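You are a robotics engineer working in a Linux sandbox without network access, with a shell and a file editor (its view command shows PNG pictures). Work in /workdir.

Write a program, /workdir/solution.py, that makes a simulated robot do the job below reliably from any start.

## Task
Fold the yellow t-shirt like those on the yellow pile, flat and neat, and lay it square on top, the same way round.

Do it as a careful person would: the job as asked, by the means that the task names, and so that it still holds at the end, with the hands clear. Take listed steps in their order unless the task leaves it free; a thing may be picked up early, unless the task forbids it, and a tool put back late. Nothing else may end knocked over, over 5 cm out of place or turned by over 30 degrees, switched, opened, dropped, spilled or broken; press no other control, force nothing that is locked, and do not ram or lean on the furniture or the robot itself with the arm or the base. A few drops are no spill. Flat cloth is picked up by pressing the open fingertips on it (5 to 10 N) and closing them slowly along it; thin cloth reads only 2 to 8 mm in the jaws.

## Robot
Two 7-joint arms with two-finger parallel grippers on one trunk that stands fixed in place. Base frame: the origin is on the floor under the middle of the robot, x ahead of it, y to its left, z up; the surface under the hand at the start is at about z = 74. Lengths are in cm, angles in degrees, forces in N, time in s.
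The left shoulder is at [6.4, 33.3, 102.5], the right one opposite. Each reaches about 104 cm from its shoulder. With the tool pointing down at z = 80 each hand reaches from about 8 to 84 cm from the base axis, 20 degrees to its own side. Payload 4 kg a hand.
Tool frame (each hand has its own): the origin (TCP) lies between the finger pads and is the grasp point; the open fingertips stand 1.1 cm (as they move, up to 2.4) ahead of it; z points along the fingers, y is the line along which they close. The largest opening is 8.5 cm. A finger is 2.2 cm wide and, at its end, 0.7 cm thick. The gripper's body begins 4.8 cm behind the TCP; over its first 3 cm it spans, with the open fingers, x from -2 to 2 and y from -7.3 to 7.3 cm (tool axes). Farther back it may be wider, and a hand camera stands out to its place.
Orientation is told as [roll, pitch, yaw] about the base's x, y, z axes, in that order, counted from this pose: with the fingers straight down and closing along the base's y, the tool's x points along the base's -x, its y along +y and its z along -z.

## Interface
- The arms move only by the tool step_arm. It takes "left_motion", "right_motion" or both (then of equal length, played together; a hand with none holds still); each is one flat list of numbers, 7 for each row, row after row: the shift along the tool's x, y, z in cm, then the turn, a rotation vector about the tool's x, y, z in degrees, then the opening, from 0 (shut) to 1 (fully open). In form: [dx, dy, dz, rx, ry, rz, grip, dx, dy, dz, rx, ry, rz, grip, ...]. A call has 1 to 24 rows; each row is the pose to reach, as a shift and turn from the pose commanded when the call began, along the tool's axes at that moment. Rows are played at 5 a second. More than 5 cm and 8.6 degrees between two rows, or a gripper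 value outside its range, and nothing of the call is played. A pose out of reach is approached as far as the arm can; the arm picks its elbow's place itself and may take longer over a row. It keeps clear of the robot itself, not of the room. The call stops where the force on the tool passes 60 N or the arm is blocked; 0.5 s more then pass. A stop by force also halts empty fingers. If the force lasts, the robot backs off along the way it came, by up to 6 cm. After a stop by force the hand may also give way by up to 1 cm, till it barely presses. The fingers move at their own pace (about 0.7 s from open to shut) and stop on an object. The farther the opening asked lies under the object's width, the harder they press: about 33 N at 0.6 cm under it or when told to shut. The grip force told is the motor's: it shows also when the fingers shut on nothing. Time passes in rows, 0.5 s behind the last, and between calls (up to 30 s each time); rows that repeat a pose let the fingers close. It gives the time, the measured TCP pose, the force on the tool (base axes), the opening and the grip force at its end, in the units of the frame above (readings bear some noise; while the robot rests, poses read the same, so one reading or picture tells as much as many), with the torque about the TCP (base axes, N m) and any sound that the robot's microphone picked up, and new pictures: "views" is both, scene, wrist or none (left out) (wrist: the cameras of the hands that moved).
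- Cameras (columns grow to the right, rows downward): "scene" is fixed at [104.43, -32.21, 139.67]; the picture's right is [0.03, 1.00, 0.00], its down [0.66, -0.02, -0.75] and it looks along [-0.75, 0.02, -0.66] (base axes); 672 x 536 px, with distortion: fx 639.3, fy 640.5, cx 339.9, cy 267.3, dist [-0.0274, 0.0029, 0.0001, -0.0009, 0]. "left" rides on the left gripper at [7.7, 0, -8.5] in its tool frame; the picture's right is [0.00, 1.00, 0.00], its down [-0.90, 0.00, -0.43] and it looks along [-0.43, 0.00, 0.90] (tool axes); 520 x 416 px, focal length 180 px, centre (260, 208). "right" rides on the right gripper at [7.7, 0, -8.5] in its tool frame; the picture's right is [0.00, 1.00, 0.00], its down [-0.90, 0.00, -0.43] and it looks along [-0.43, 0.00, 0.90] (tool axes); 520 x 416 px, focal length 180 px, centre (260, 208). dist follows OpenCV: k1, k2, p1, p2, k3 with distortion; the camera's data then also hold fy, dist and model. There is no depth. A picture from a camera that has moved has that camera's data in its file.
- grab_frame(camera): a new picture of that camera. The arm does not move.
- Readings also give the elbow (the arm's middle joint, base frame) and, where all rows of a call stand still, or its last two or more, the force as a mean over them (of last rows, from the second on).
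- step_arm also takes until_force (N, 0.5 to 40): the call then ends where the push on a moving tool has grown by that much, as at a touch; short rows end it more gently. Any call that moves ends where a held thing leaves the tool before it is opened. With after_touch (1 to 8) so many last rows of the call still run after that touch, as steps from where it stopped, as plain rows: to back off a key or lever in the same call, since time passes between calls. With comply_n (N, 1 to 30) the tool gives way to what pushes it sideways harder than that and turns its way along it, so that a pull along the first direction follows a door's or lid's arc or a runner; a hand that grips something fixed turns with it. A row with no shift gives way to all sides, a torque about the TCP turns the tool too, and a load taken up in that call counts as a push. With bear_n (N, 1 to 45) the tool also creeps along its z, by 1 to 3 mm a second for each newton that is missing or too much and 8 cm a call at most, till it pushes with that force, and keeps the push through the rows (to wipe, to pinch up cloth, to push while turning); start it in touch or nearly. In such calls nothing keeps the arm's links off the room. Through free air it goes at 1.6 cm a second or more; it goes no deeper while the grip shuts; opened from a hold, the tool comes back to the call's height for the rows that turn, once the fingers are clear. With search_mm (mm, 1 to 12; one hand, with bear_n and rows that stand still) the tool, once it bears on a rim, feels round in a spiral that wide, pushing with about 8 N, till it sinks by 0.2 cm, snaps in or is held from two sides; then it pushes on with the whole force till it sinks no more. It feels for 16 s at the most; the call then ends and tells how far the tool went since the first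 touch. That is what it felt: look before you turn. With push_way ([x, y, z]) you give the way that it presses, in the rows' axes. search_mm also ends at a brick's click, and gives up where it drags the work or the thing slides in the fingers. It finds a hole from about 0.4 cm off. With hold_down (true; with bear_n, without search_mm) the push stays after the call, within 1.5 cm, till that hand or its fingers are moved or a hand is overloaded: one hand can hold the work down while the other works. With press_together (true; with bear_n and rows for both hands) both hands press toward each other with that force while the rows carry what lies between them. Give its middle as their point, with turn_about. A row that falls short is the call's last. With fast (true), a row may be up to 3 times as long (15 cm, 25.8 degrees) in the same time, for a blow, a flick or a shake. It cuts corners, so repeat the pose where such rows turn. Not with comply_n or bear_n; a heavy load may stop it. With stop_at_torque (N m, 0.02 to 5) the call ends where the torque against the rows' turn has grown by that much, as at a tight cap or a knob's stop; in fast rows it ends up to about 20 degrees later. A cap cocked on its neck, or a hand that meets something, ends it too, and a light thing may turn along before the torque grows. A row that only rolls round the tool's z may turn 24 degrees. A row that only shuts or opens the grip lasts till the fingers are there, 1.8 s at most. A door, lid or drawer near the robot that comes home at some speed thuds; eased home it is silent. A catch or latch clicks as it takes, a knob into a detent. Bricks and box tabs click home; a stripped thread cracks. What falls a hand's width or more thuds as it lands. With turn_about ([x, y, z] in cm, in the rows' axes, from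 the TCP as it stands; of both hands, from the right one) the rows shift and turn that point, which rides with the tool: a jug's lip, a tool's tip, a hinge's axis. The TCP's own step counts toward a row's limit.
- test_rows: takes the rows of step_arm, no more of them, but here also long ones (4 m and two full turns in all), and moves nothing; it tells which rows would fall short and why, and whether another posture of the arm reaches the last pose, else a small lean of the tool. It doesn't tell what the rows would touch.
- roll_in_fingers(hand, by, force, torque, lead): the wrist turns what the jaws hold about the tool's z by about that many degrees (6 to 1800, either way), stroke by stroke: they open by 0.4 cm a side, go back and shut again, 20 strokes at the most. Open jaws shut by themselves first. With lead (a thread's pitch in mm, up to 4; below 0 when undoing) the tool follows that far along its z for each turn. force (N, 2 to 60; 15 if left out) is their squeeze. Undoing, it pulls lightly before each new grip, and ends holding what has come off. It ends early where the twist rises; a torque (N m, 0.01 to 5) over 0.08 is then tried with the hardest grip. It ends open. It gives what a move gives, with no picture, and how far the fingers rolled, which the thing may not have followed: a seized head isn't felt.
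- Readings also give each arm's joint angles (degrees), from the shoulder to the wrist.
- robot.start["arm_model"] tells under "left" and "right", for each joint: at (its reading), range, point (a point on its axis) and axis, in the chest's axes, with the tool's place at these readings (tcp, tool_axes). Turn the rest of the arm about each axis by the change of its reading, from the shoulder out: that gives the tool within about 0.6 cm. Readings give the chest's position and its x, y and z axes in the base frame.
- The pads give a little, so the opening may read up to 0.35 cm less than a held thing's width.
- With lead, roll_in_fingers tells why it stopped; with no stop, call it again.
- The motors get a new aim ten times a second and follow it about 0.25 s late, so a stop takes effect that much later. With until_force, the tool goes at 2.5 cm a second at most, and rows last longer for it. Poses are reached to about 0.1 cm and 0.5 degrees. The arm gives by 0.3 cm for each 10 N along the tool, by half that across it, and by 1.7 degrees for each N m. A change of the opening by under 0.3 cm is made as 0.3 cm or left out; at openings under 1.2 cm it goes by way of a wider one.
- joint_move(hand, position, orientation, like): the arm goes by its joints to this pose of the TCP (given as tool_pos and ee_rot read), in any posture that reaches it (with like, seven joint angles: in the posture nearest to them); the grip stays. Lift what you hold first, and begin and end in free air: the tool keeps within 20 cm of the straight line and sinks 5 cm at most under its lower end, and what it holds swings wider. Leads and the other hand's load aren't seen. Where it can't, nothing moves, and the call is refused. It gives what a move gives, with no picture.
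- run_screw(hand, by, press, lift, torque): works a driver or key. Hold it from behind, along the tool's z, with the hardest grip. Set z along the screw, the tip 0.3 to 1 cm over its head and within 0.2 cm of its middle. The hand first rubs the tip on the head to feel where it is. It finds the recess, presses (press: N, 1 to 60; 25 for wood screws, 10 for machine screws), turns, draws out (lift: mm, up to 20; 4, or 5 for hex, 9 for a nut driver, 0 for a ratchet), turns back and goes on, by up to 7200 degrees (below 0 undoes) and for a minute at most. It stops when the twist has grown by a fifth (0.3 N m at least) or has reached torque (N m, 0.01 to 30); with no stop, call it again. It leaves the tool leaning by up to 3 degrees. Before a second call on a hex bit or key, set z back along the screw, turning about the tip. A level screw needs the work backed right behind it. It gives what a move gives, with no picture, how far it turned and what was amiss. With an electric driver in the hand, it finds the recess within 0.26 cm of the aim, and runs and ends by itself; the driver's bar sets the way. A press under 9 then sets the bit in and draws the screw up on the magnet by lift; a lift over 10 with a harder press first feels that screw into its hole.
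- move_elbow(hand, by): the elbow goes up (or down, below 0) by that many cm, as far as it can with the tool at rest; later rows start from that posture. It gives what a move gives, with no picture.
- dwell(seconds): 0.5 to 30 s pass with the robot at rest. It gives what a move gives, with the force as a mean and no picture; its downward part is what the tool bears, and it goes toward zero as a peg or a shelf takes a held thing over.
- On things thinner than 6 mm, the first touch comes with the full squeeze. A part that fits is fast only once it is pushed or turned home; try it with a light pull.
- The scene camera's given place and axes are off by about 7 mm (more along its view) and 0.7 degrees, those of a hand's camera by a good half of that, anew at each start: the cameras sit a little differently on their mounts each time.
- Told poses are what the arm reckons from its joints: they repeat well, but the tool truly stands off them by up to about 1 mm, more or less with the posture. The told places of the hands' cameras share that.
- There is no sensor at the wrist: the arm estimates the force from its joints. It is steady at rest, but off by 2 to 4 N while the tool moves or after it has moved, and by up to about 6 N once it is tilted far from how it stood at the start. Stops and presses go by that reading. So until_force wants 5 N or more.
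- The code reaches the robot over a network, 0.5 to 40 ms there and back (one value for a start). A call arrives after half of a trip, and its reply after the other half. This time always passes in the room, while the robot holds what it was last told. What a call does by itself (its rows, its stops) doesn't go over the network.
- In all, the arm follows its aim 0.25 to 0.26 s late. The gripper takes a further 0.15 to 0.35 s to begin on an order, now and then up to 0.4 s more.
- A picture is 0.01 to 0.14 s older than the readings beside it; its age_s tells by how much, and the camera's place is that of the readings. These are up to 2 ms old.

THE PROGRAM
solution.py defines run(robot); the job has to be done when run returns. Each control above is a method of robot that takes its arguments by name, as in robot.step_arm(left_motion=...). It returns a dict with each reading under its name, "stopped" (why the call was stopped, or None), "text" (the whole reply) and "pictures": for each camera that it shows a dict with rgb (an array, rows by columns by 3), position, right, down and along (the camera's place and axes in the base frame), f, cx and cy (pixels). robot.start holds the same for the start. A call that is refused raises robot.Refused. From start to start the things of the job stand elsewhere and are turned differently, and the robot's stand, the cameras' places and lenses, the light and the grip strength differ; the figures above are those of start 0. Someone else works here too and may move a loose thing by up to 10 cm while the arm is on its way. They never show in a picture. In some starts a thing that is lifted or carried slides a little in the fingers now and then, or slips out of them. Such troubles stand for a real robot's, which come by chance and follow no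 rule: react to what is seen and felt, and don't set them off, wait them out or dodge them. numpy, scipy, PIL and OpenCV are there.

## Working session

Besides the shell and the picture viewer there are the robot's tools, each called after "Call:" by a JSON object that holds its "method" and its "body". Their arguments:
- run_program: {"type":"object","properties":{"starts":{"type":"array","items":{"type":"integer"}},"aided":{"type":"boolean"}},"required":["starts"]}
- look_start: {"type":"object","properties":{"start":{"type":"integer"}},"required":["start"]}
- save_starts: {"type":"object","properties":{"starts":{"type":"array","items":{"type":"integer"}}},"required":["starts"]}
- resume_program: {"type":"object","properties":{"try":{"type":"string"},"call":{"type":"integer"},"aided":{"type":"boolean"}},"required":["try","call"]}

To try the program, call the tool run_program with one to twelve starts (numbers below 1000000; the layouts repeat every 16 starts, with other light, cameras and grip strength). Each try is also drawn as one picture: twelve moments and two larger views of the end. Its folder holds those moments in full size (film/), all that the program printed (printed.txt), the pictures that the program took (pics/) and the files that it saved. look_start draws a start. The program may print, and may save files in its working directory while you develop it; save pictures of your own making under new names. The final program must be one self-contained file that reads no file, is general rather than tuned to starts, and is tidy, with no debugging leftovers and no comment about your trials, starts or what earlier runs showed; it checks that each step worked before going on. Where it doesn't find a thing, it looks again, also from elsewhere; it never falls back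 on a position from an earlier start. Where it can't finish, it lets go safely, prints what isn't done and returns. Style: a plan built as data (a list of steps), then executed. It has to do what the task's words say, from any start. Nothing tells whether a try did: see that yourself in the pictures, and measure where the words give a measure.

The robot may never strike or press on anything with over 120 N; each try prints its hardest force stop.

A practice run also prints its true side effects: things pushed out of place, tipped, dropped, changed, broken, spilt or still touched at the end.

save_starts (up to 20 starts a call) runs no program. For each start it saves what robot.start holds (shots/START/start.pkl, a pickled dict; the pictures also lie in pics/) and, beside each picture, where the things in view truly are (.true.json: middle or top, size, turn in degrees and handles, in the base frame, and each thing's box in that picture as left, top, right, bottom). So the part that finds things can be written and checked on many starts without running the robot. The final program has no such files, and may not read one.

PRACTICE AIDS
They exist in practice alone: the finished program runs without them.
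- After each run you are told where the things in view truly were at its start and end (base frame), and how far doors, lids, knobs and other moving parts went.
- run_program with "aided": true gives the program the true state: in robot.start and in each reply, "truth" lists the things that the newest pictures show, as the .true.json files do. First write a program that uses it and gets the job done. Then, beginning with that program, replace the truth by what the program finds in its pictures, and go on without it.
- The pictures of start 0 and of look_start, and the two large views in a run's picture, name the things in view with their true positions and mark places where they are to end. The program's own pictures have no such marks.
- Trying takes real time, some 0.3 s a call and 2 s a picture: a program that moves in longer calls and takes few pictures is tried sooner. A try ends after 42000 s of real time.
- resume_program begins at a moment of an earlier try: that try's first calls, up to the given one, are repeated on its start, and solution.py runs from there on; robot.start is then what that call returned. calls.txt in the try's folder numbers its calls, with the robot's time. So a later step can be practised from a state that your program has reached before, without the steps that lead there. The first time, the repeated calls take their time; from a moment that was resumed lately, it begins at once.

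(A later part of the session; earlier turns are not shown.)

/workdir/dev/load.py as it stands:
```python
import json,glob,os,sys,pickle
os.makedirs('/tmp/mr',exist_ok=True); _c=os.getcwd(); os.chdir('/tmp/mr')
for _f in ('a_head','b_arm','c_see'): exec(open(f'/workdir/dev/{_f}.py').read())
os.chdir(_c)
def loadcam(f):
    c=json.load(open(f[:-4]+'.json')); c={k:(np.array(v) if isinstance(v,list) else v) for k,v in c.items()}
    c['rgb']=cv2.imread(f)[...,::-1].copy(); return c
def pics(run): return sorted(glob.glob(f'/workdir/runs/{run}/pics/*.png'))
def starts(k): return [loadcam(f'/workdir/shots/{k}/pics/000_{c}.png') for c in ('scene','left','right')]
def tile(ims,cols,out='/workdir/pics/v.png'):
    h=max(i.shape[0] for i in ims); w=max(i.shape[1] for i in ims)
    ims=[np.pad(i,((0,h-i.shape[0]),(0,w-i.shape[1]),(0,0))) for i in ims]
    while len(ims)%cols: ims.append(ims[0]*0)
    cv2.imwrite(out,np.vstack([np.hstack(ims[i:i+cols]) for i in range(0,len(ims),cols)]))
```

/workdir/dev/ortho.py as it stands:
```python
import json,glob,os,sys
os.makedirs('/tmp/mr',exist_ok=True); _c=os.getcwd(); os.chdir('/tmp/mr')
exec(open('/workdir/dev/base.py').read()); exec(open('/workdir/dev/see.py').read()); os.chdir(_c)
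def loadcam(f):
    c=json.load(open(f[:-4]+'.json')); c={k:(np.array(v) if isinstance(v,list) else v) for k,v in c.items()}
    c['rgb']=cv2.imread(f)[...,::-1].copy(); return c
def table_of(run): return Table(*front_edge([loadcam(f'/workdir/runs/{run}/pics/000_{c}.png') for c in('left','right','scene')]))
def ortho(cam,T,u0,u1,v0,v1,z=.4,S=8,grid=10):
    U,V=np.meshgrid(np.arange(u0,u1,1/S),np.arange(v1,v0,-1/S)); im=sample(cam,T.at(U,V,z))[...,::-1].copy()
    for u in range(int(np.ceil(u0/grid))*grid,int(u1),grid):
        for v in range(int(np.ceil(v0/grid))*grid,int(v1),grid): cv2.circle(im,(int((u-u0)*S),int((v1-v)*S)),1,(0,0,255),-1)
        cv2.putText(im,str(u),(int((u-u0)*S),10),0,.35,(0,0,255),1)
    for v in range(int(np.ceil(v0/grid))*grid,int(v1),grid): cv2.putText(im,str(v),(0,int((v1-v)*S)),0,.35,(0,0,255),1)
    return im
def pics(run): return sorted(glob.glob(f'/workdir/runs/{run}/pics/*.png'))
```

```bash
cd /workdir; sed -n 290,600p dev/d_job.py
```

```text
        arc = (0.2, 0.5 + 0.2 * length), (0.5, 1 + 0.36 * length), (0.85, rest + 0.1 * length), (1, rest)
        self.go(*[{"step": 2.5, **{hand: (above(starts[hand] + share * (ends[hand] - starts[hand]), height + sag(low[hand])),
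                                          between(self.axes(hand), low[hand], share)) for hand in ends}}
                  for share, height in arc])
        self.show('folded over')  #dev
        self.check_hold(ends)

    def check_hold(self, hands):
        if any(self.width(hand) < HELD for hand in hands):
            raise Setback("the cloth has slipped from the fingers")

    def let_go(self, hands, out=np.zeros(2), opening=3.0):
        """Opens, strokes the pinched edge flat in the direction `out`, and rises."""
        ends = {hand: self.tip(hand) + np.r_[out * (0.2 + abs(self.axes(hand)[:2, 1] @ unit(out))), 0.2] for hand in hands}
        self.go({hand: (None, None, opening) for hand in hands}, {"rows": 2, **{hand: (ends[hand],) for hand in hands}},
                {hand: (ends[hand] + 4 * UP - 3 * self.axes(hand)[:, 2],) for hand in hands})


# ---------------------------------------------------------------- the job

FOLD = 9.0                                      # the side folds lie this far from the shirt's middle
DIAGONAL, HANG = np.array([-0.94, 0.34]), np.array([-0.5, 0.87])    # in the axes of the working place
# Where the hands work on the shirt, in its axes: the left hand, the right hand, their height.
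STATIONS = [((11, 8), (-12, 48), 0), ((12, 10), (-30, 25), 0), ((24, 42), (-18, 57), 30), ((12, 10), (13, 38), 0),
            ((14, 3), (-14, 3), 0), ((14, 52), (-14, 52), 44), ((11.5, 40), (-11.5, 40), 0), ((11.5, -8), (-11.5, -8), 42),
            ((GRIP, 3), (-GRIP, 3), 0), ((GRIP, 39), (-GRIP, 39), 0)]


class Job(Hands):
    """The steps of the plan."""

    def __init__(self, robot):
        super().__init__(robot)
        self.place = self.spot = self.shirt = self.view = self.package = self.size = None

    def choose_spot(self):
        """Finds where the shirt can lie spread, collar away from the left hand's side, in reach of both hands."""
        origins = ROOM.xy[::4, ::4][(self.inside[::4, ::4] > 2) & (self.room[::4, ::4] > 3)]
        origins = origins[apart(origins, SHOULDER["left"][:2]) < 110]
        ups = way(angle(self.pile.up) + np.arange(-180, -19, 4))
        spots = Frame(np.repeat(origins, len(ups), 0), np.tile(ups, (len(origins), 1)))
        cost = sum(effort(hand, spots.at(*at), height) for *ats, height in STATIONS for hand, at in zip(HANDS, ats)) / 3
        for x, y, spare in ((BODY, 0, 3), (BODY, 15, 3), (22.5, 34, 1.5), (12, LENGTH - 2, 3), (0, LENGTH, 3), (0, 0, 3)):
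            for xy in (spots.at(x, y), spots.at(-x, y)):
                cost += over(3 - self.free(xy)) ** 2 / 4 + over(spare - ROOM.read(self.inside, xy)) ** 2 / 2
        for x, y in ((14, 2), (11.5, 40)):
            cost += sum(over(7.5 - self.free(spots.at(sign * x, y))) ** 2 / 4 for sign in (-1, 1))
        few = np.argsort(cost)[:400]
        spots, cost = Frame(spots.origin[few], spots.up[few]), cost[few]
        cost += sum(crowding(spots.at(*left), spots.at(*right), height) for left, right, height in STATIONS) / 3
        best = np.argmin(cost)
        self.spot = Frame(spots.origin[best], spots.up[best])
        log(f'   spot {r1(self.spot.origin)} u {(self.spot.origin - SHOULDER["left"][:2]) @ -left_of(self.into):.0f} v {self.spot.origin @ self.into - self.edge:.0f} up rel {wrap(angle(self.spot.up) - angle(self.into)):.0f} cost {cost[best]:.1f}')  #dev

    def find_shirt(self):
        for attempt in range(5):
            place = self.place if attempt == 0 else self.spot.at(0, LENGTH / 2) + 20 * (attempt - 1) / 3 * way(120 * attempt)
            with suppress(Setback):
                view = self.shirt_view(self.look(place, 40 if attempt == 0 else 55), place, 60)
                self.place = view.centre
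                if apart(view.centre, place) > 8:
                    view = self.shirt_view(self.look(self.place, 44), self.place)
                return view
        raise Setback("the shirt is not on the table")

    def take_tip(self):
        """The right hand takes the heap's sharpest tip, or the right shoulder of a shirt that lies open."""
        view = self.find_shirt()
        scores = view.sharpness()
        if view.area(view.mask) > 1000:
            fits = [view.fit(flat_shape, Frame(view.centre - up * LENGTH / 2, up)) for up in way(np.arange(0, 360, 45))]
            frame = min(fits, key=lambda fit: np.abs(fit[2]).mean())[0]
            scores = -apart(view.rim, frame.at(9 if view.face_up else -9, LENGTH)) / 20
        point, inward = view.grip(scores - over(effort("right", view.rim) - 2) / 10 - over(5 - self.free(view.rim)) / 30
                                  - over(1.5 - ROOM.read(self.inside, view.rim)))
        view.draw(f'v{self.calls:03d}_tip', self.spot, marks=[point]); self.tell(self.spot)  #dev
        self.pinch({"right": (point + 1.8 * inward, inward)}, clear=2.5)

    def draw_out(self):
        """Hangs the shirt from the right hand and draws it out on the table; the left hand takes its far end."""
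        tail, along = self.spot.at(11, 8), self.spot.at(*HANG) - self.spot.origin
        top, end = above(tail - 12 * along, 52), above(tail + 46 * along, 10)
        self.place = self.spot.at(0, LENGTH / 2)
        self.go({"right": (self.tip("right") + 14 * UP,)}, {"right": (top, tool(bearing("right", top)))}, {"rows": 2},
                {"right": (end, tool(bearing("right", end)))})
        self.check_hold(["right"])
        self.travel({"left": view_pose("left", tail, 30)})
        view = self.shirt_view(self.picture("left"), tail, 24)
        point, inward = view.grip(apart(view.rim, end[:2]))
        view.draw(f'v{self.calls:03d}_tail', self.spot, marks=[point]); self.tell(self.spot)  #dev
        if effort("left", point) > 50 or ROOM.read(self.inside, point) < 0:
            raise Setback("the shirt's far end is out of reach")
        self.pinch({"left": (point + 1.8 * inward, inward)})

    def open_out(self):
        """Lays the shirt by its diagonal, which bares the other corner of the hem; the right hand takes that."""
        held, along = self.spot.at(12, 10), self.spot.at(*DIAGONAL) - self.spot.origin
        trail = -left_of(along)
        self.lay({"left": held, "right": held + along * (apart(self.tip("left"), self.tip("right")) + 0.5)}, trail, 27, 7, 1.3, LOOSE)
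        self.let_go(["right"], -2 * trail)
        place = held + 17 * along + 17 * trail
        view = self.shirt_view(self.look(place, 44), place)
        point, inward = view.grip(view.rim @ (0.94 * trail - 0.34 * along) - 9 * over(apart(view.rim, held) - 34))
        view.draw(f'v{self.calls:03d}_corner', self.spot, marks=[point]); self.tell(self.spot); log('   corner', r1(self.spot.own(point)), round(apart(point, held), 1))  #dev
        if apart(point, held) < 16 or ROOM.read(self.inside, point) < 0:
            raise Setback("the hem's other corner does not show")
        self.pinch({"right": (point + 2 * inward, inward)})

    def lay_flat(self, by_hem, span):
        if V['taut']:  #dev
            span = self.tauten(span + 4)  #dev
        y, trail = (3.5, self.spot.up) if by_hem else (LENGTH - 5, -self.spot.up)
        self.lay({"left": self.spot.at(span / 2, y), "right": self.spot.at(-span / 2, y)}, trail, LENGTH - 3.5, 8, 0.9, LOOSE)
        self.let_go(HANDS, -2.5 * trail)

    def look_at_shirt(self, height=52):
        self.view = self.shirt_view(self.look(self.place, height), self.place)

    def spread(self):
        """Lays the shirt face down, by hem and shoulders in turn, until it lies smooth."""
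        span = 28
        for count in range(V['lays']):
            by_hem = count % 2 == 0
            self.lay_flat(by_hem, span)
            self.look_at_shirt()
            view = self.view
            self.shirt, _, misfit = view.fit(flat_shape, self.spot)
            x, y = self.shirt.own(view.rim)
            flaw, wrinkles = np.abs(misfit).mean(), view.wrinkles(self.shirt, 2 * BODY, 3, LENGTH - 6)
            sleeves = min(x.max(), -x.min())
            log(f'[{self.calls}] t={self.state["clock"]} FLAT {count} flaw {flaw:.2f} max {np.abs(misfit).max():.1f} wrinkles {wrinkles:.2f} sleeves {x.min():.1f} {x.max():.1f} area {view.area(view.mask):.0f} face up {view.face_up} at {r1(self.spot.own(self.shirt.origin))}'); view.draw(f'v{self.calls:03d}_flat', self.shirt, flat_shape()); self.tell(self.shirt)  #dev
            if view.face_up or flaw > 3.2 - 0.5 * count:
                raise Setback("the shirt lies face up" if view.face_up else "the shirt lies tangled")
            if flaw < 0.7 and wrinkles < 0.08 and sleeves > 20 and count >= V['least']:
                return
            if count == V['lays'] - 1: return  #dev
            grips = {}
            for hand, sign in zip(HANDS, (1, -1)):
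                corner = self.shirt.at(sign * 11.5, LENGTH + 1) if by_hem else self.shirt.at(sign * (BODY + 6), -6)
                point, inward = view.grip(-apart(view.rim, corner))
                grips[hand] = point + 2.3 * inward, inward
            span = apart(grips["left"][0], grips["right"][0])
            self.pinch(grips, -self.shirt.up if by_hem else self.shirt.up, 3.0)
        raise Setback("the shirt does not lie smooth")

    def fold_in(self, outward, y, opening, rest, shift=0.0):
        """Pinches the side of the shirt at the height y and turns it over the fold's line."""
        middle = self.shirt.at(0, y)
        edge = min(self.view.extent(middle + self.shirt.up * d, outward) for d in (-0.6, 0.6))
        while ROOM.read(self.inside, middle + edge * outward) < 0:
            edge -= 0.5
        self.pinch({"right": (middle + outward * (edge - 0.5 - opening / 2), -outward)}, -outward, opening)
        held = (self.tip("right")[:2] - middle) @ outward
        end = self.shirt.at(0, min(y, 35) + shift) + outward * min(2 * FOLD - held, held - 3)
        log(f'   fold in: y {y:.1f} edge {edge:.1f} held {held:.1f} to {r1(self.shirt.own(end))}')  #dev
        self.fold_over({"right": end}, rest)

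    def fold_side(self, sign):
        outward = sign * self.shirt.right
        x, y = self.shirt.own(self.view.rim)
        point, inward = self.view.grip(sign * x - 0.4 * np.abs(y - 33))
        self.fold_in(outward, self.shirt.own(point + 2 * inward)[1], 3.5, 1.6, V['shift'])
        with suppress(Setback):
            tip_y = self.shirt.own(self.tip("right")[:2])[1]
            ys = tip_y + np.sign(self.axes("right")[:2, 0] @ self.shirt.up) * np.array([2, 4, 6])
            close = self.shirt_view(self.picture("right"), self.shirt.at(0, tip_y), 18, 1.0)
            excess = np.median([close.extent(self.shirt.at(0, at), outward) for at in ys]) - FOLD
            close.draw(f'v{self.calls:03d}_crease', self.shirt); log(f'   crease excess {excess:.1f}')  #dev
            if 0.7 < excess < 4:
                self.go({"step": 1.5, "right": (self.tip("right") - np.r_[outward * 2 * (excess - 0.2), 0],)})
        self.let_go(["right"], -0.5 * outward)
        for attempt in range(3):
            self.look_at_shirt(48)
            x, y = self.shirt.own(self.view.rim)
            log(f'[{self.calls}] t={self.state["clock"]} SIDE {sign} {attempt}', r1([self.view.extent(self.shirt.at(0, at), outward) for at in range(2, 43, 4)]), 'other', r1([self.view.extent(self.shirt.at(0, at), -outward) for at in range(2, 43, 8)])); self.view.draw(f'v{self.calls:03d}_side', self.shirt, folded_shape(2 * FOLD, LENGTH)); self.tell(self.shirt)  #dev
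            if (sign * x).max() < FOLD + 2:
                return
            if attempt == 2: return  #dev
            point, inward = self.view.grip(np.where(sign * x > FOLD + 2, sign * x - 0.25 * y, -99))
            self.fold_in(outward, self.shirt.own(point + 2.2 * inward)[1], V['small'], 1.1)
            self.let_go(["right"], -V['sweep'] * outward, 2.5)
        raise Setback("a side does not stay folded")

    def end_grips(self, frame, width, y, out, opening):
        """Grips for both hands at one end of the folded shirt, the end that lies in the direction `out` from y."""
        grips = {}
        for hand, sign in zip(HANDS, (1, -1)):
            inner = frame.at(0, y) + sign * np.sign(frame.right @ self.spot.right) * frame.right * min(width / 2 - 2.2, GRIP + 1)
            edge = min(self.view.extent(inner + frame.right * d, out) for d in (-0.6, 0.6))
            grips[hand] = inner + out * (edge - V['margin'] - opening / 2), -out
        return grips

    def fold_half(self):
        strip, (width, length), misfit = self.view.fit(folded_shape, self.shirt, (2 * FOLD, LENGTH))
        log(f'   strip {width:.1f} x {length:.1f} misfit {np.abs(misfit).mean():.2f} max {misfit.max():.1f} at {r1(self.shirt.own(strip.origin))}')  #dev
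        crease, out = (length - 1) / 2, strip.up * V['half']
        self.pinch(self.end_grips(strip, width, crease, out, 3.5), -out, 3.5, 0.6, 0.28)
        self.fold_over({hand: self.tip(hand)[:2] - 2 * (strip.own(self.tip(hand)[:2])[1] - crease) * strip.up for hand in HANDS}, 2.2)
        self.let_go(HANDS, -2.5 * out)
        expected = Frame(strip.at(0, crease) + 0.6 * out, -out)
        place = expected.at(0, length / 4)
        self.view = self.shirt_view(self.look(place, 36), place, 30, 0.9)
        self.package, self.size, misfit = self.view.fit(folded_shape, expected, (width, length / 2))
        log(f'[{self.calls}] t={self.state["clock"]} PACKAGE {r1(self.size)} misfit {np.abs(misfit).mean():.2f} max {misfit.max():.1f} min {misfit.min():.1f}'); self.view.draw(f'v{self.calls:03d}_package', self.package, folded_shape(*self.size)); self.tell(self.package)  #dev

    def stack(self):
        """Takes the folded shirt by the corners of its fold and lays it on the pile."""
        width, length = self.size
        self.pinch(self.end_grips(self.package, width, 6, -self.package.up, V['wide']), self.package.up, V['wide'], 1.0, 0.4, 1.5)
        held = {hand: self.package.own(self.tip(hand)[:2]) for hand in HANDS}
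        log('   held at', r1(list(held.values())))  #dev
        ends = {hand: self.pile.at(sign * abs(held[hand][0]), held[hand][1] - length / 2) for hand, sign in zip(HANDS, (-1, 1))}
        self.lay(ends, self.pile.up, length - np.mean([y for _, y in held.values()]), 2, 1.6, LAYING, self.top)
        self.picture('scene')  #dev
        self.let_go(HANDS, -V['final'] * self.pile.up, 3.5)
        view = self.pile_view(self.look(self.pile.origin, self.top + 34), self.pile.origin, self.top + 0.5)
        x, y = self.pile.own(view.rim)
        log(f'[{self.calls}] t={self.state["clock"]} ON PILE x {r1([x.min(), x.max()])} y {r1([y.min(), y.max()])} half {r1(self.half)} print', r1(self.pile.own(view.grid.xy[view.print].mean(0))) if view.face_up else None); view.draw(f'v{self.calls:03d}_stacked', Frame(self.pile.at(0, -20), self.pile.up), (CORNERS * self.half + (0, 20)).T); self.tell(self.pile); self.picture('left')  #dev

    def put_down(self):
        """After a setback: lays what is still held on the working place, and opens the hands."""
        holding = [hand for hand in HANDS if self.opening[hand] == 0 and self.width(hand) >= HELD]
        carrier = next((hand for hand in holding[::-1] if self.tip(hand)[2] > TABLE_Z + 12), None)
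        others = [hand for hand in HANDS if hand != carrier]
        self.let_go(others)
        if self.into is None:
            return
        self.withdraw({hand: self.rest_pose(hand) for hand in others})
        if carrier:
            top, end = above(self.spot.at(4, 2), 50), above(self.spot.at(8, 32), 6)
            self.go({carrier: (above(self.tip(carrier)[:2], 45),)}, {carrier: (top, tool(bearing(carrier, top)))},
                    {carrier: (end, tool(bearing(carrier, end)))})
            self.let_go([carrier])


# Each step: what it achieves, how, and the step to go back to when it does not work out.
PLAN = [
    ("map the table", Job.survey, "map the table"),
    ("find the pile", Job.find_pile, "map the table"),
    ("bring the pile in reach of both hands", Job.fetch_pile, "bring the pile in reach of both hands"),
    ("choose the working place", Job.choose_spot, "map the table"),
    ("pick up the shirt", Job.take_tip, "pick up the shirt"),
    ("draw the shirt out", Job.draw_out, "pick up the shirt"),
    ("open the shirt out", Job.open_out, "pick up the shirt"),
    ("spread the shirt face down", Job.spread, "pick up the shirt"),
    ("fold in one side", lambda job: job.fold_side(V['first']), "pick up the shirt"),
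    ("fold in the other side", lambda job: job.fold_side(-V['first']), "pick up the shirt"),
    ("fold the shirt in half", Job.fold_half, "pick up the shirt"),
    ("lay the shirt on the pile", Job.stack, "pick up the shirt"),
    ("put the pile back", Job.return_pile, "put the pile back"),
]
MOST_SETBACKS, MOST_SECONDS = 4, 170


def run(robot):
    variants(robot)  #dev
    job, names = Job(robot), [name for name, _, _ in PLAN]
    step = setbacks = 0
    while step < len(PLAN):
        name, action, fallback = PLAN[step]
        log(f'== {name} t={job.state["clock"]} call {job.calls}')  #dev
        try:
            action(job)
            step += 1
        except Setback as trouble:
            print(f"Could not {name}: {trouble}.")
            log('   SETBACK', trouble); job.show('setback')  #dev
            for _ in range(3):
                with suppress(Setback):
                    job.put_down()
                    break
            step, setbacks = names.index(fallback), setbacks + 1
            if setbacks > MOST_SETBACKS or job.state["clock"] > MOST_SECONDS:
                break
    undone = names[step:]
    if undone and job.home is not None:
        with suppress(Setback):
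            job.return_pile()
            undone.pop()
    print("Not done: " + "; ".join(undone) + "." if undone else "The shirt lies folded on the pile.")
    log('END', job.state['clock'], undone)  #dev
```

```bash
cd /workdir; cat dev/mock.py dev/mockrun.py dev/mall.sh dev/lay16.py; ls runs; ls shots
```

```text
"""Kinematic stand-in for the robot: checks row limits, reach and joint ranges."""
import numpy as np, pickle, copy
from scipy.spatial.transform import Rotation as Rot
R0=np.diag([-1.,1,-1])
class Refused(Exception): pass
class Kin:
    def __init__(s,m,chest):
        s.q0=np.radians(m['at']); s.P=np.array(m['point'])+chest; s.A=np.array(m['axis'],float); s.A/=np.linalg.norm(s.A,axis=1)[:,None]
        s.t=np.array(m['tcp'])+chest; s.R=Rot.from_matrix(np.array(m['tool_axes']).T).as_matrix(); s.lim=np.radians(m['range'])
    def fk(s,q):
        R=np.eye(3); t=np.zeros(3); P=[];A=[]
        Q=Rot.from_rotvec(s.A*(q-s.q0)[:,None]).as_matrix()
        for i in range(7):
            P.append(R@s.P[i]+t); A.append(R@s.A[i])
            t=t+R@(s.P[i]-Q[i]@s.P[i]); R=R@Q[i]
        return R@s.t+t,R@s.R,np.array(P),np.array(A)
    def ik(s,q,p,R,it=30):
        q=q.copy()
        for k in range(it):
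            t,Q,P,A=s.fk(q)
            e=np.r_[(p-t)/30,Rot.from_matrix(R@Q.T).as_rotvec()]
            J=np.vstack([np.cross(A,t-P).T/30,A.T])
            Ji=J.T@np.linalg.inv(J@J.T+2e-3*np.eye(6))
            dq=Ji@e
            if k<2: dq+=(np.eye(7)-Ji@J)@(-0.05*q*np.array([0,0,1,0,1,0,0.3]))
            dq*=min(1,0.3/np.abs(dq).max())
            q=np.clip(q+dq,s.lim[:,0],s.lim[:,1])
            if k>2 and np.abs(e).max()<5e-4: break
        t,Q,P,A=s.fk(q)
        return q,np.linalg.norm(p-t),np.degrees(Rot.from_matrix(R@Q.T).magnitude())
class Mock:
    Refused=Refused
    def __init__(s,start,world=None):
        import json
        s.start=pickle.load(open(f'/workdir/shots/{start}/start.pkl','rb'))
        seen={}
        for c in ['scene','left','right']:
            for t in json.load(open(f'/workdir/shots/{start}/pics/000_{c}.true.json'))['things']:
                t.pop('box',None); seen[json.dumps(t)]=t
        s.start['truth']=list(seen.values())
        s.K={h:Kin(s.start['arm_model'][h],np.array(s.start['chest position'])) for h in('left','right')}
        s.q={h:s.K[h].q0.copy() for h in s.K}; s.w={h:8.5 for h in s.K}; s.t=0; s.short=0; s.world=world; s.calls=0; s.mingap=99; s.near={}; s.film=[]
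    def pose(s,h): return s.K[h].fk(s.q[h])[:2]
    def reply(s,stopped=None):
        s.calls+=1
        r={'stopped':stopped,'text':'','clock':round(s.t,1),'pictures':{},'truth':s.world.truth() if s.world else s.start['truth']}
        for h in s.K:
            p,R,P,A=s.K[h].fk(s.q[h])
            r[h+'_tool_pos']=[float(v) for v in p.round(2)]; r[h+'_ee_rot']=[float(v) for v in Rot.from_matrix(R@R0).as_euler('xyz',degrees=True).round(1)]
            r[h+'_force']=r[h+'_mean force']=[0,0,round(s.push(h),1)]; r[h+'_width']=s.world.width(h,s.w[h]) if s.world else max(s.w[h],0.4); r[h+'_joint angles']=[float(v) for v in np.degrees(s.q[h]).round(1)]; r[h+'_elbow']=list(P[3]); r[h+'_grasp_force']=0
        return r
    def push(s,h):
        p,R=s.pose(h); sn=0.637-(8.5-s.w[h])/2/5.715; t=p+R[:,2]*(1.1+5.715*(np.sqrt(1-sn*sn)-0.771)); z=t[2]-1.1*abs(R[2,0])-(s.w[h]/2+.7)*abs(R[2,1])
        g=s.world.ground(np.array([[t[0],t[1],99.]]))[0]+.3 if s.world else 74.4
        box=p-8*R[:,2]-6.2*R[:,0]; cam=p-8.5*R[:,2]+9*R[:,0]
        if g>70 and min(box[2],cam[2])<74.7: print('  MOCK: gripper body at the table',h)
        F=max(0,(g-z)*20)
        if F>30: print(f'  MOCK: {h} presses {F:.0f} N call {s.calls+1}')
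        return F
    def gap(s):
        pts={}
        for h in s.K:
            p,R,P,A=s.K[h].fk(s.q[h]); c=[P[1],P[3],P[5],p-5*R[:,2]]
            pts[h]=np.vstack([np.linspace(c[i],c[i+1],10) for i in range(3)])
        return np.linalg.norm(pts['left'][:,None]-pts['right'][None],axis=2).min()
    def step_arm(s,left_motion=None,right_motion=None,fast=False,until_force=None,views=None,bear_n=None,**kw):
        M={h:np.array(m,float).reshape(-1,7) for h,m in(('left',left_motion),('right',right_motion)) if m is not None}
        n={len(m) for m in M.values()}; assert len(n)==1; n=n.pop(); assert 1<=n<=24
        k=3 if fast else 1; P0={h:s.pose(h) for h in M}
        for h,m in M.items():
            assert np.isfinite(m).all()
            d=np.linalg.norm(np.diff(np.vstack([np.zeros(3),m[:,:3]]),axis=0),axis=1)
            Rs=Rot.from_rotvec(np.vstack([np.zeros(3),m[:,3:6]]),degrees=True); a=np.degrees((Rs[:-1].inv()*Rs[1:]).magnitude())
            if d.max()>5*k or a.max()>8.6*k or m[:,6].min()<0 or m[:,6].max()>1: raise Refused(f'row too far {d.max():.1f} {a.max():.1f}')
        stopped=None; creep={h:0 for h in M}
        for i in range(n):
            qs={h:s.q[h].copy() for h in M}
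            for h,m in M.items():
                creep[h]+=.4*(bool(bear_n) and s.push(h)<3); p=P0[h][0]+P0[h][1]@(m[i,:3]+[0,0,creep[h]]); R=P0[h][1]@Rot.from_rotvec(m[i,3:6],degrees=True).as_matrix()
                s.q[h],ep,er=s.K[h].ik(s.q[h],p,R); s.w[h]=8.5*m[i,6]
                if ep>0.5 or er>2:
                    print(f'  MOCK: {h} row {i+1}/{n} short by {ep:.1f} cm {er:.0f} deg at {p.round()} q={np.degrees(s.q[h]).round()}'); s.short+=1; stopped='short'
                if s.push(h)>(until_force or 1e9)/2: stopped='the force on the tool changed by as much as was asked'
            if until_force and s.world and len(s.world.held)==2 and s.world.taut(s): stopped='taut'
            s.t+=max(0.2,max(np.degrees(np.abs(s.q[h]-qs[h]).max()) for h in M)/50)
            g=s.gap(); s.mingap=min(s.mingap,g)
            if g<13: s.near[s.calls+1]=min(s.near.get(s.calls+1,99),round(g))
            if s.world: s.world.step(s)
            if stopped: break
        s.t+=0.5
        if s.world: s.world.step(s); s.world.step(s); s.film.append(s.world.top())
        return s.reply(stopped)
    def joint_move(s,hand,position,orientation,like):
        print('  MOCK: joint_move',hand); s.q[hand]=s.K[hand].ik(np.radians(like),np.array(position),Rot.from_euler('xyz',orientation,degrees=True).as_matrix()@R0,200)[0]; s.t+=4; return s.reply()
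    def dwell(s,seconds): s.t+=seconds; return s.reply()
    def test_rows(s,**kw): return s.reply()
    def grab_frame(s,camera):
        r=s.reply()
        if camera=='scene': r['pictures']={'scene':s.start['pictures']['scene']}; return r
        p,R=s.pose(camera)
        cam=dict(position=p+R@[7.7,0,-8.5],right=R[:,1],down=R@[-.902,0,-.431],along=R@[-.431,0,.902],f=180.5,cx=260.,cy=208.)
        cam['rgb']=s.world.render(cam) if s.world else np.zeros((416,520,3),np.uint8)
        r['pictures']={camera:cam}; return r
import sys,runpy,os,numpy as np,cv2
sys.path.insert(0,'/workdir/dev'); from mock import Mock; from world import World
exec(open('/workdir/dev/ortho.py').read())
for k in map(int,sys.argv[1:]):
    os.makedirs(f'/tmp/mr/{k}',exist_ok=True); os.chdir(f'/tmp/mr/{k}')
    m=Mock(k%16); m.world=World(m,Table(*front_edge(list(m.start['pictures'].values()))),k); m.start['truth']=m.world.truth()
    try: runpy.run_path('/workdir/solution.py')['run'](m)
    finally:
        print(k,'time',round(m.t),'calls',m.calls,'short',m.short,'gap',round(m.mingap),m.near)
        F=[f for i,f in enumerate(m.film) if i==0 or np.abs(f.astype(int)-m.film[i-1]).mean()>.25]
        while len(F)%5: F.append(F[0]*0)
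        cv2.imwrite(f'/tmp/mr/{k}/film.png',np.vstack([np.hstack(F[i:i+5]) for i in range(0,len(F),5)])[...,::-1])
cd /workdir
(OMP_NUM_THREADS=1 python3 dev/mockrun.py 0 1 2 3 4 5 6 7 > /tmp/o1 2>&1 & OMP_NUM_THREADS=1 python3 dev/mockrun.py 8 9 10 11 12 13 14 15 > /tmp/o2 2>&1; wait); cat /tmp/o1 /tmp/o2 | uniq -w 22 | cut -c1-170
for k in $(seq 0 15); do echo $k $(grep -ho "own.*reach.*\|u .* v .* up rel.*" /tmp/mr/$k/log.txt) pushes $(grep -c "   push " /tmp/mr/$k/log.txt) $(grep "TIGHT\|FLIP" /tmp/mr/$k/log.txt | sed 's/TIGHT /T/'); done
exec(open('/workdir/dev/load.py').read())
def things(k):
    seen={}
    for c in ('scene','left','right'):
        for t in json.load(open(f'/workdir/shots/{k}/pics/000_{c}.true.json'))['things']:
            t.pop('box',None); seen[json.dumps(t)]=t
    return list(seen.values())
def geo(k):
    S=starts(k); into,near=front_edge(largest(table_seen(S[1:]))); near+=1.2
    T=things(k); P=sorted([t for t in T if t['name'].startswith('folded')],key=lambda t:-t['centre'][2]); H=[t for t in T if t['name']=='yellow t-shirt'][0]
    return into,near,P,H,T
if __name__=='__main__':
  L=SHOULDER['left'][:2]
  for k in range(16):
    into,near,P,H,T=geo(k); r=-left_of(into); uv=lambda p:np.array([(np.array(p[:2])-L)@r,np.array(p[:2])@into-near])
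    print(k,'into %.0f'%angle(into),'L to edge %.0f'%(near-L@into),'R u %.0f to edge %.0f'%((SHOULDER['right'][:2]-L)@r,near-SHOULDER['right'][:2]@into),'pile',r1(uv(P[0]['centre'])),'collar rel %.0f'%wrap(P[0]['yaw']+90-angle(into)),'heap',r1(uv(H['centre'])),[ (r1(uv(p['centre'])-uv(P[0]['centre'])),p['yaw']-P[0]['yaw']) for p in P[1:]])
002_start10
003_start10
003_start11
003_start2
003_start3
004_start1
004_start10
004_start11
004_start12
004_start13
004_start14
004_start2
004_start3
004_start4
004_start7
004_start8
004_start9
005_start0
005_start1
005_start10
005_start13
005_start15
005_start2
005_start3
005_start4
005_start5
005_start6
005_start8
005_start9
0
1
10
11
12
13
14
15
2
3
4
5
6
7
8
9
```

```bash
cd /workdir; cat dev/world.py; cat dev/load.py
```

```text
"""Crude single-layer cloth for the mock (no self-collision): checks logic and directions only."""
import numpy as np, cv2, json
from scipy.spatial import Delaunay
HALF=[(0,0),(15.7,0),(15.7,29.5),(22,27.4),(26,35.6),(14.2,41.9),(5.3,44.8),(3,43.3),(0,42.8)]
POLY=np.array(HALF+[(-x,y) for x,y in HALF[-2:0:-1]])
class World:
    def __init__(s,m,T,seed=0,flat=None):
        s.T=T; s.rng=np.random.default_rng(seed); tr=m.start['truth']
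        s.piles=[t for t in tr if t['name'].startswith('folded')]; s.pile=max(s.piles,key=lambda t:t['centre'][2])
        sh=[t for t in tr if t['name']=='yellow t-shirt'][0]; c=np.array(sh['centre']); s.uL=T.uv(c)[0]-39
        B=np.vstack([np.linspace(a,b,max(1,round(np.linalg.norm(b-a)/2.4)),endpoint=False) for a,b in zip(POLY,np.roll(POLY,-1,0))])
        G=np.array([(x+1.2*(j%2),y) for j,y in enumerate(np.arange(0,46,2.1)) for x in np.arange(-27.6,27,2.4)])
        P32=POLY.astype(np.float32); G=G[[cv2.pointPolygonTest(P32,tuple(map(float,g)),True)>1.2 for g in G]]
        s.X=X=np.vstack([B,G]); F=Delaunay(X).simplices
        s.F=F=F[[cv2.pointPolygonTest(P32,tuple(map(float,X[f].mean(0))),True)>0.2 for f in F]]
        E=np.unique(np.sort(np.vstack([F[:,[0,1]],F[:,[1,2]],F[:,[0,2]]]),1),axis=0)
        cols=[]; 
        for e in E[s.rng.permutation(len(E))]:
            for used,l in cols:
                if e[0] not in used and e[1] not in used: used|=set(e); l.append(e); break
            else: cols.append((set(e),[e]))
        s.cols=[(np.array(l)[:,0],np.array(l)[:,1],np.linalg.norm(X[np.array(l)[:,0]]-X[np.array(l)[:,1]],axis=1)) for _,l in cols]
        D=np.linalg.norm(X[:,None]-X[None],axis=2); s.D=D
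        s.bi,s.bj=np.where(np.triu((D>3.6)&(D<5.2))); s.bl=D[s.bi,s.bj]
        nk=(np.array(sh['neck'])-c)[:2]; nk/=np.linalg.norm(nk); R=np.array([[nk[1],-nk[0]],nk])
        Y=X-[0,22]; r=np.linalg.norm(Y,axis=1)[:,None]; k=.36+.2*np.exp(-np.linalg.norm(X-[5.3,44.8],axis=1)[:,None]/5)
        s.P=np.c_[c[:2]+(Y*k)@R,76+2*np.sin(X[:,0]*.8)*np.cos(X[:,1]*.7)]
        s.V=s.P*0; s.held={}; s.layer=np.zeros(len(X)); s.k=0; s.last={}; s.frozen=True
        if flat is not None: s.P=flat(X); s.frozen=False
        s.key=[int(np.argmin(np.linalg.norm(X-p,axis=1))) for p in ((-15.7,0),(15.7,0),(26,35.6),(-26,35.6),(0,42.8))]
    def ground(s,P):
        uv=s.T.uv(P); g=np.where(uv[:,1]>1.2,74.1,1.0); g=np.where(P[:,2]<71,1.0,g)
        c=np.array(s.pile['centre']); a=np.radians(s.pile['yaw']); d=P[:,:2]-c[:2]
        on=(np.abs(d@[np.cos(a),np.sin(a)])<9.6)&(np.abs(d@[-np.sin(a),np.cos(a)])<11.6)&(P[:,2]>78)
        return np.where(on,80.3,g)
    def step(s,m):
        tips={}
        for h in('left','right'):
            p,R=m.pose(h); tips[h]=t=p+R[:,2]*2.0
            if m.w[h]<0.6 and h not in s.held:
                d=np.linalg.norm((s.P-t)*[1,1,.4],axis=1); i=np.where(d<min(2.4,d.min()+.9))[0]
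                i=np.where(np.linalg.norm(s.X-[6,43.5],axis=1)<1.8)[0] if s.frozen else i; s.held[h]=(i,(s.P[i]-t)*(0 if s.frozen else .5)); s.frozen&=len(i)==0
            if m.w[h]>1.5: s.held.pop(h,None)
        c=np.array(s.pile['centre']); a=np.radians(s.pile['yaw']); ex=np.array([np.cos(a),np.sin(a)]); ey=np.array([-ex[1],ex[0]]); t=tips['right']; d=t[:2]-c[:2]
        if t[2]<77 and abs(d@ex)<10.55 and abs(d@ey)<12.55 and 'right' in s.last:
            mv=np.r_[(t-s.last['right'])[:2],0]; s.P[s.P[:,2]>80]+=mv
            for q in s.piles: q['centre']=(np.array(q['centre'])+mv).round(2).tolist()
        if s.frozen or (not s.held and np.abs(s.V).max()<2): s.last=tips; return
        n=18; dt=.02; P=s.P
        for k in range(n):
            s.V=s.V*.93; s.V[:,2]-=981*dt*.8; Q=P+s.V*dt; g=s.ground(P); pen=np.maximum(g-Q[:,2],0)
            d=Q[s.bj]-Q[s.bi]; l=np.linalg.norm(d,axis=1)+1e-9; c=d*(np.minimum(l-s.bl,0)/l*.004)[:,None]
            for a in range(3): Q[:,a]+=np.bincount(s.bi,c[:,a],len(Q))-np.bincount(s.bj,c[:,a],len(Q))
            for it in range(4):
                for h,(i,off) in s.held.items():
                    if len(i):
                        t=s.last.get(h,tips[h])+(tips[h]-s.last.get(h,tips[h]))*(k+1)/n; Q[i]=t+off
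                        r=Q-t; l=np.linalg.norm(r,axis=1)+1e-9; L=s.D[i].min(0)+1.2; Q-=r*(np.maximum(l-L,0)/l)[:,None]
                for i,j,L in s.cols:
                    d=Q[j]-Q[i]; l=np.sqrt((d*d).sum(1))+1e-9; c=d*((l-L)/l*.5)[:,None]; Q[i]+=c; Q[j]-=c
            on=Q[:,2]<g; d=(Q-P)[:,:2]; l=np.linalg.norm(d,axis=1)+1e-9
            Q[:,:2]-=d*(on*np.minimum(1,.7*np.maximum(pen,g-Q[:,2])/l))[:,None]; Q[:,2]=np.maximum(Q[:,2],g)
            s.V=(Q-P)/dt; P=Q
        s.P=P; s.k+=1; s.layer[P[:,2]>g+.8]=s.k; s.last=tips
    def taut(s,m):
        i,j=(s.held[h][0] for h in('left','right'))
        return len(i)*len(j)>0 and np.linalg.norm(s.last['left']-s.last['right'])>np.linalg.norm(s.X[i].mean(0)-s.X[j].mean(0))+.5
    def truth(s):
        K=s.P[s.key].round(1).tolist()
        return [{'name':'yellow t-shirt','centre':s.P.mean(0).round(1).tolist(),'own_corners':K[:4],'neck':K[4],'corners':K[:4],'top_z':s.P[:,2].max(),'lies_open':0}]+s.piles
    def width(s,h,w): return 0.46 if h in s.held and len(s.held[h][0]) else w
    def paint(s,im,cam,P,X,F,order):
        d=P-cam['position']; z=d@cam['along']; uv=np.c_[d@cam['right'],d@cam['down']]/np.maximum(z,.1)[:,None]*cam['f']+[cam['cx'],cam['cy']]
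        for f in F[order]:
            if z[f].min()<3: continue
            n=np.cross(P[f[1]]-P[f[0]],P[f[2]]-P[f[0]]); e1,e2=X[f[1]]-X[f[0]],X[f[2]]-X[f[0]]
            front=(n@(cam['position']-P[f[0]]))*(e1[0]*e2[1]-e1[1]*e2[0])>0; c=X[f].mean(0); col=(200,160,50)
            if front and (np.hypot(c[0],c[1]-26)<5 or np.hypot(abs(c[0])-3.6,c[1]-30.8)<1.7): col=(130,88,55)
            if front and np.hypot(c[0],c[1]-23.8)<2.1: col=(220,205,175)
            cv2.fillConvexPoly(im,(uv[f]*16).astype(np.int32),col,cv2.LINE_8,4)
    def render(s,cam):
        x,y=np.meshgrid((np.arange(520)-260)/180.5,(np.arange(416)-208)/180.5)
        d=cam['along']+x[...,None]*cam['right']+y[...,None]*cam['down']; t=(74-cam['position'][2])/np.minimum(d[...,2],-1e-3)
        uv=s.T.uv(cam['position']+t[...,None]*d); im=np.zeros((416,520,3),np.uint8)+np.uint8([80,76,70])
        im[(uv[...,1]>1.2)&(uv[...,1]<78)&(uv[...,0]>s.uL-26)&(uv[...,0]<s.uL+104)]=(120,160,135)
        im[(uv[...,1]>9)&(uv[...,1]<42)&(uv[...,0]>s.uL-24)&(uv[...,0]<s.uL)]=(40,70,160)
        c=np.array(s.pile['centre']); a=np.radians(s.pile['yaw']); ex=np.array([np.cos(a),np.sin(a),0]); ey=np.array([-ex[1],ex[0],0])
        X=s.X.copy(); F=s.F[(np.abs(X[s.F].mean(1)[:,0])<9.9)&(X[s.F].mean(1)[:,1]>21.4)]; X[:,0]=X[:,0].clip(-9.45,9.45); X[:,1]=X[:,1].clip(21.9,None)
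        for z in (74.5,76,77.5,79,80.2): s.paint(im,cam,np.array([c[0],c[1],z])+X[:,:1]*ex+(X[:,1:]-33.35)*ey,s.X,F,np.arange(len(F)))
        s.paint(im,cam,s.P+[0,0,.2],s.X,s.F,np.argsort(s.layer[s.F].mean(1)+s.P[s.F,2].mean(1)))
        im[335:]=25; im[240:,:180]=25; im[240:,340:]=25
        return cv2.GaussianBlur(im,(0,0),.6)
    def top(s):
        cam=dict(position=s.T.at(15,25,75),right=s.T.u,down=-s.T.v,along=np.array([0,0,-1.]),f=180.5,cx=260,cy=208)
        return s.render(cam)[130:290,120:400]
import json,glob,os,sys,pickle
os.makedirs('/tmp/mr',exist_ok=True); _c=os.getcwd(); os.chdir('/tmp/mr')
for _f in ('a_head','b_arm','c_see'): exec(open(f'/workdir/dev/{_f}.py').read())
os.chdir(_c)
def loadcam(f):
    c=json.load(open(f[:-4]+'.json')); c={k:(np.array(v) if isinstance(v,list) else v) for k,v in c.items()}
    c['rgb']=cv2.imread(f)[...,::-1].copy(); return c
def pics(run): return sorted(glob.glob(f'/workdir/runs/{run}/pics/*.png'))
def starts(k): return [loadcam(f'/workdir/shots/{k}/pics/000_{c}.png') for c in ('scene','left','right')]
def tile(ims,cols,out='/workdir/pics/v.png'):
    h=max(i.shape[0] for i in ims); w=max(i.shape[1] for i in ims)
    ims=[np.pad(i,((0,h-i.shape[0]),(0,w-i.shape[1]),(0,0))) for i in ims]
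    while len(ims)%cols: ims.append(ims[0]*0)
    cv2.imwrite(out,np.vstack([np.hstack(ims[i:i+cols]) for i in range(0,len(ims),cols)]))
```

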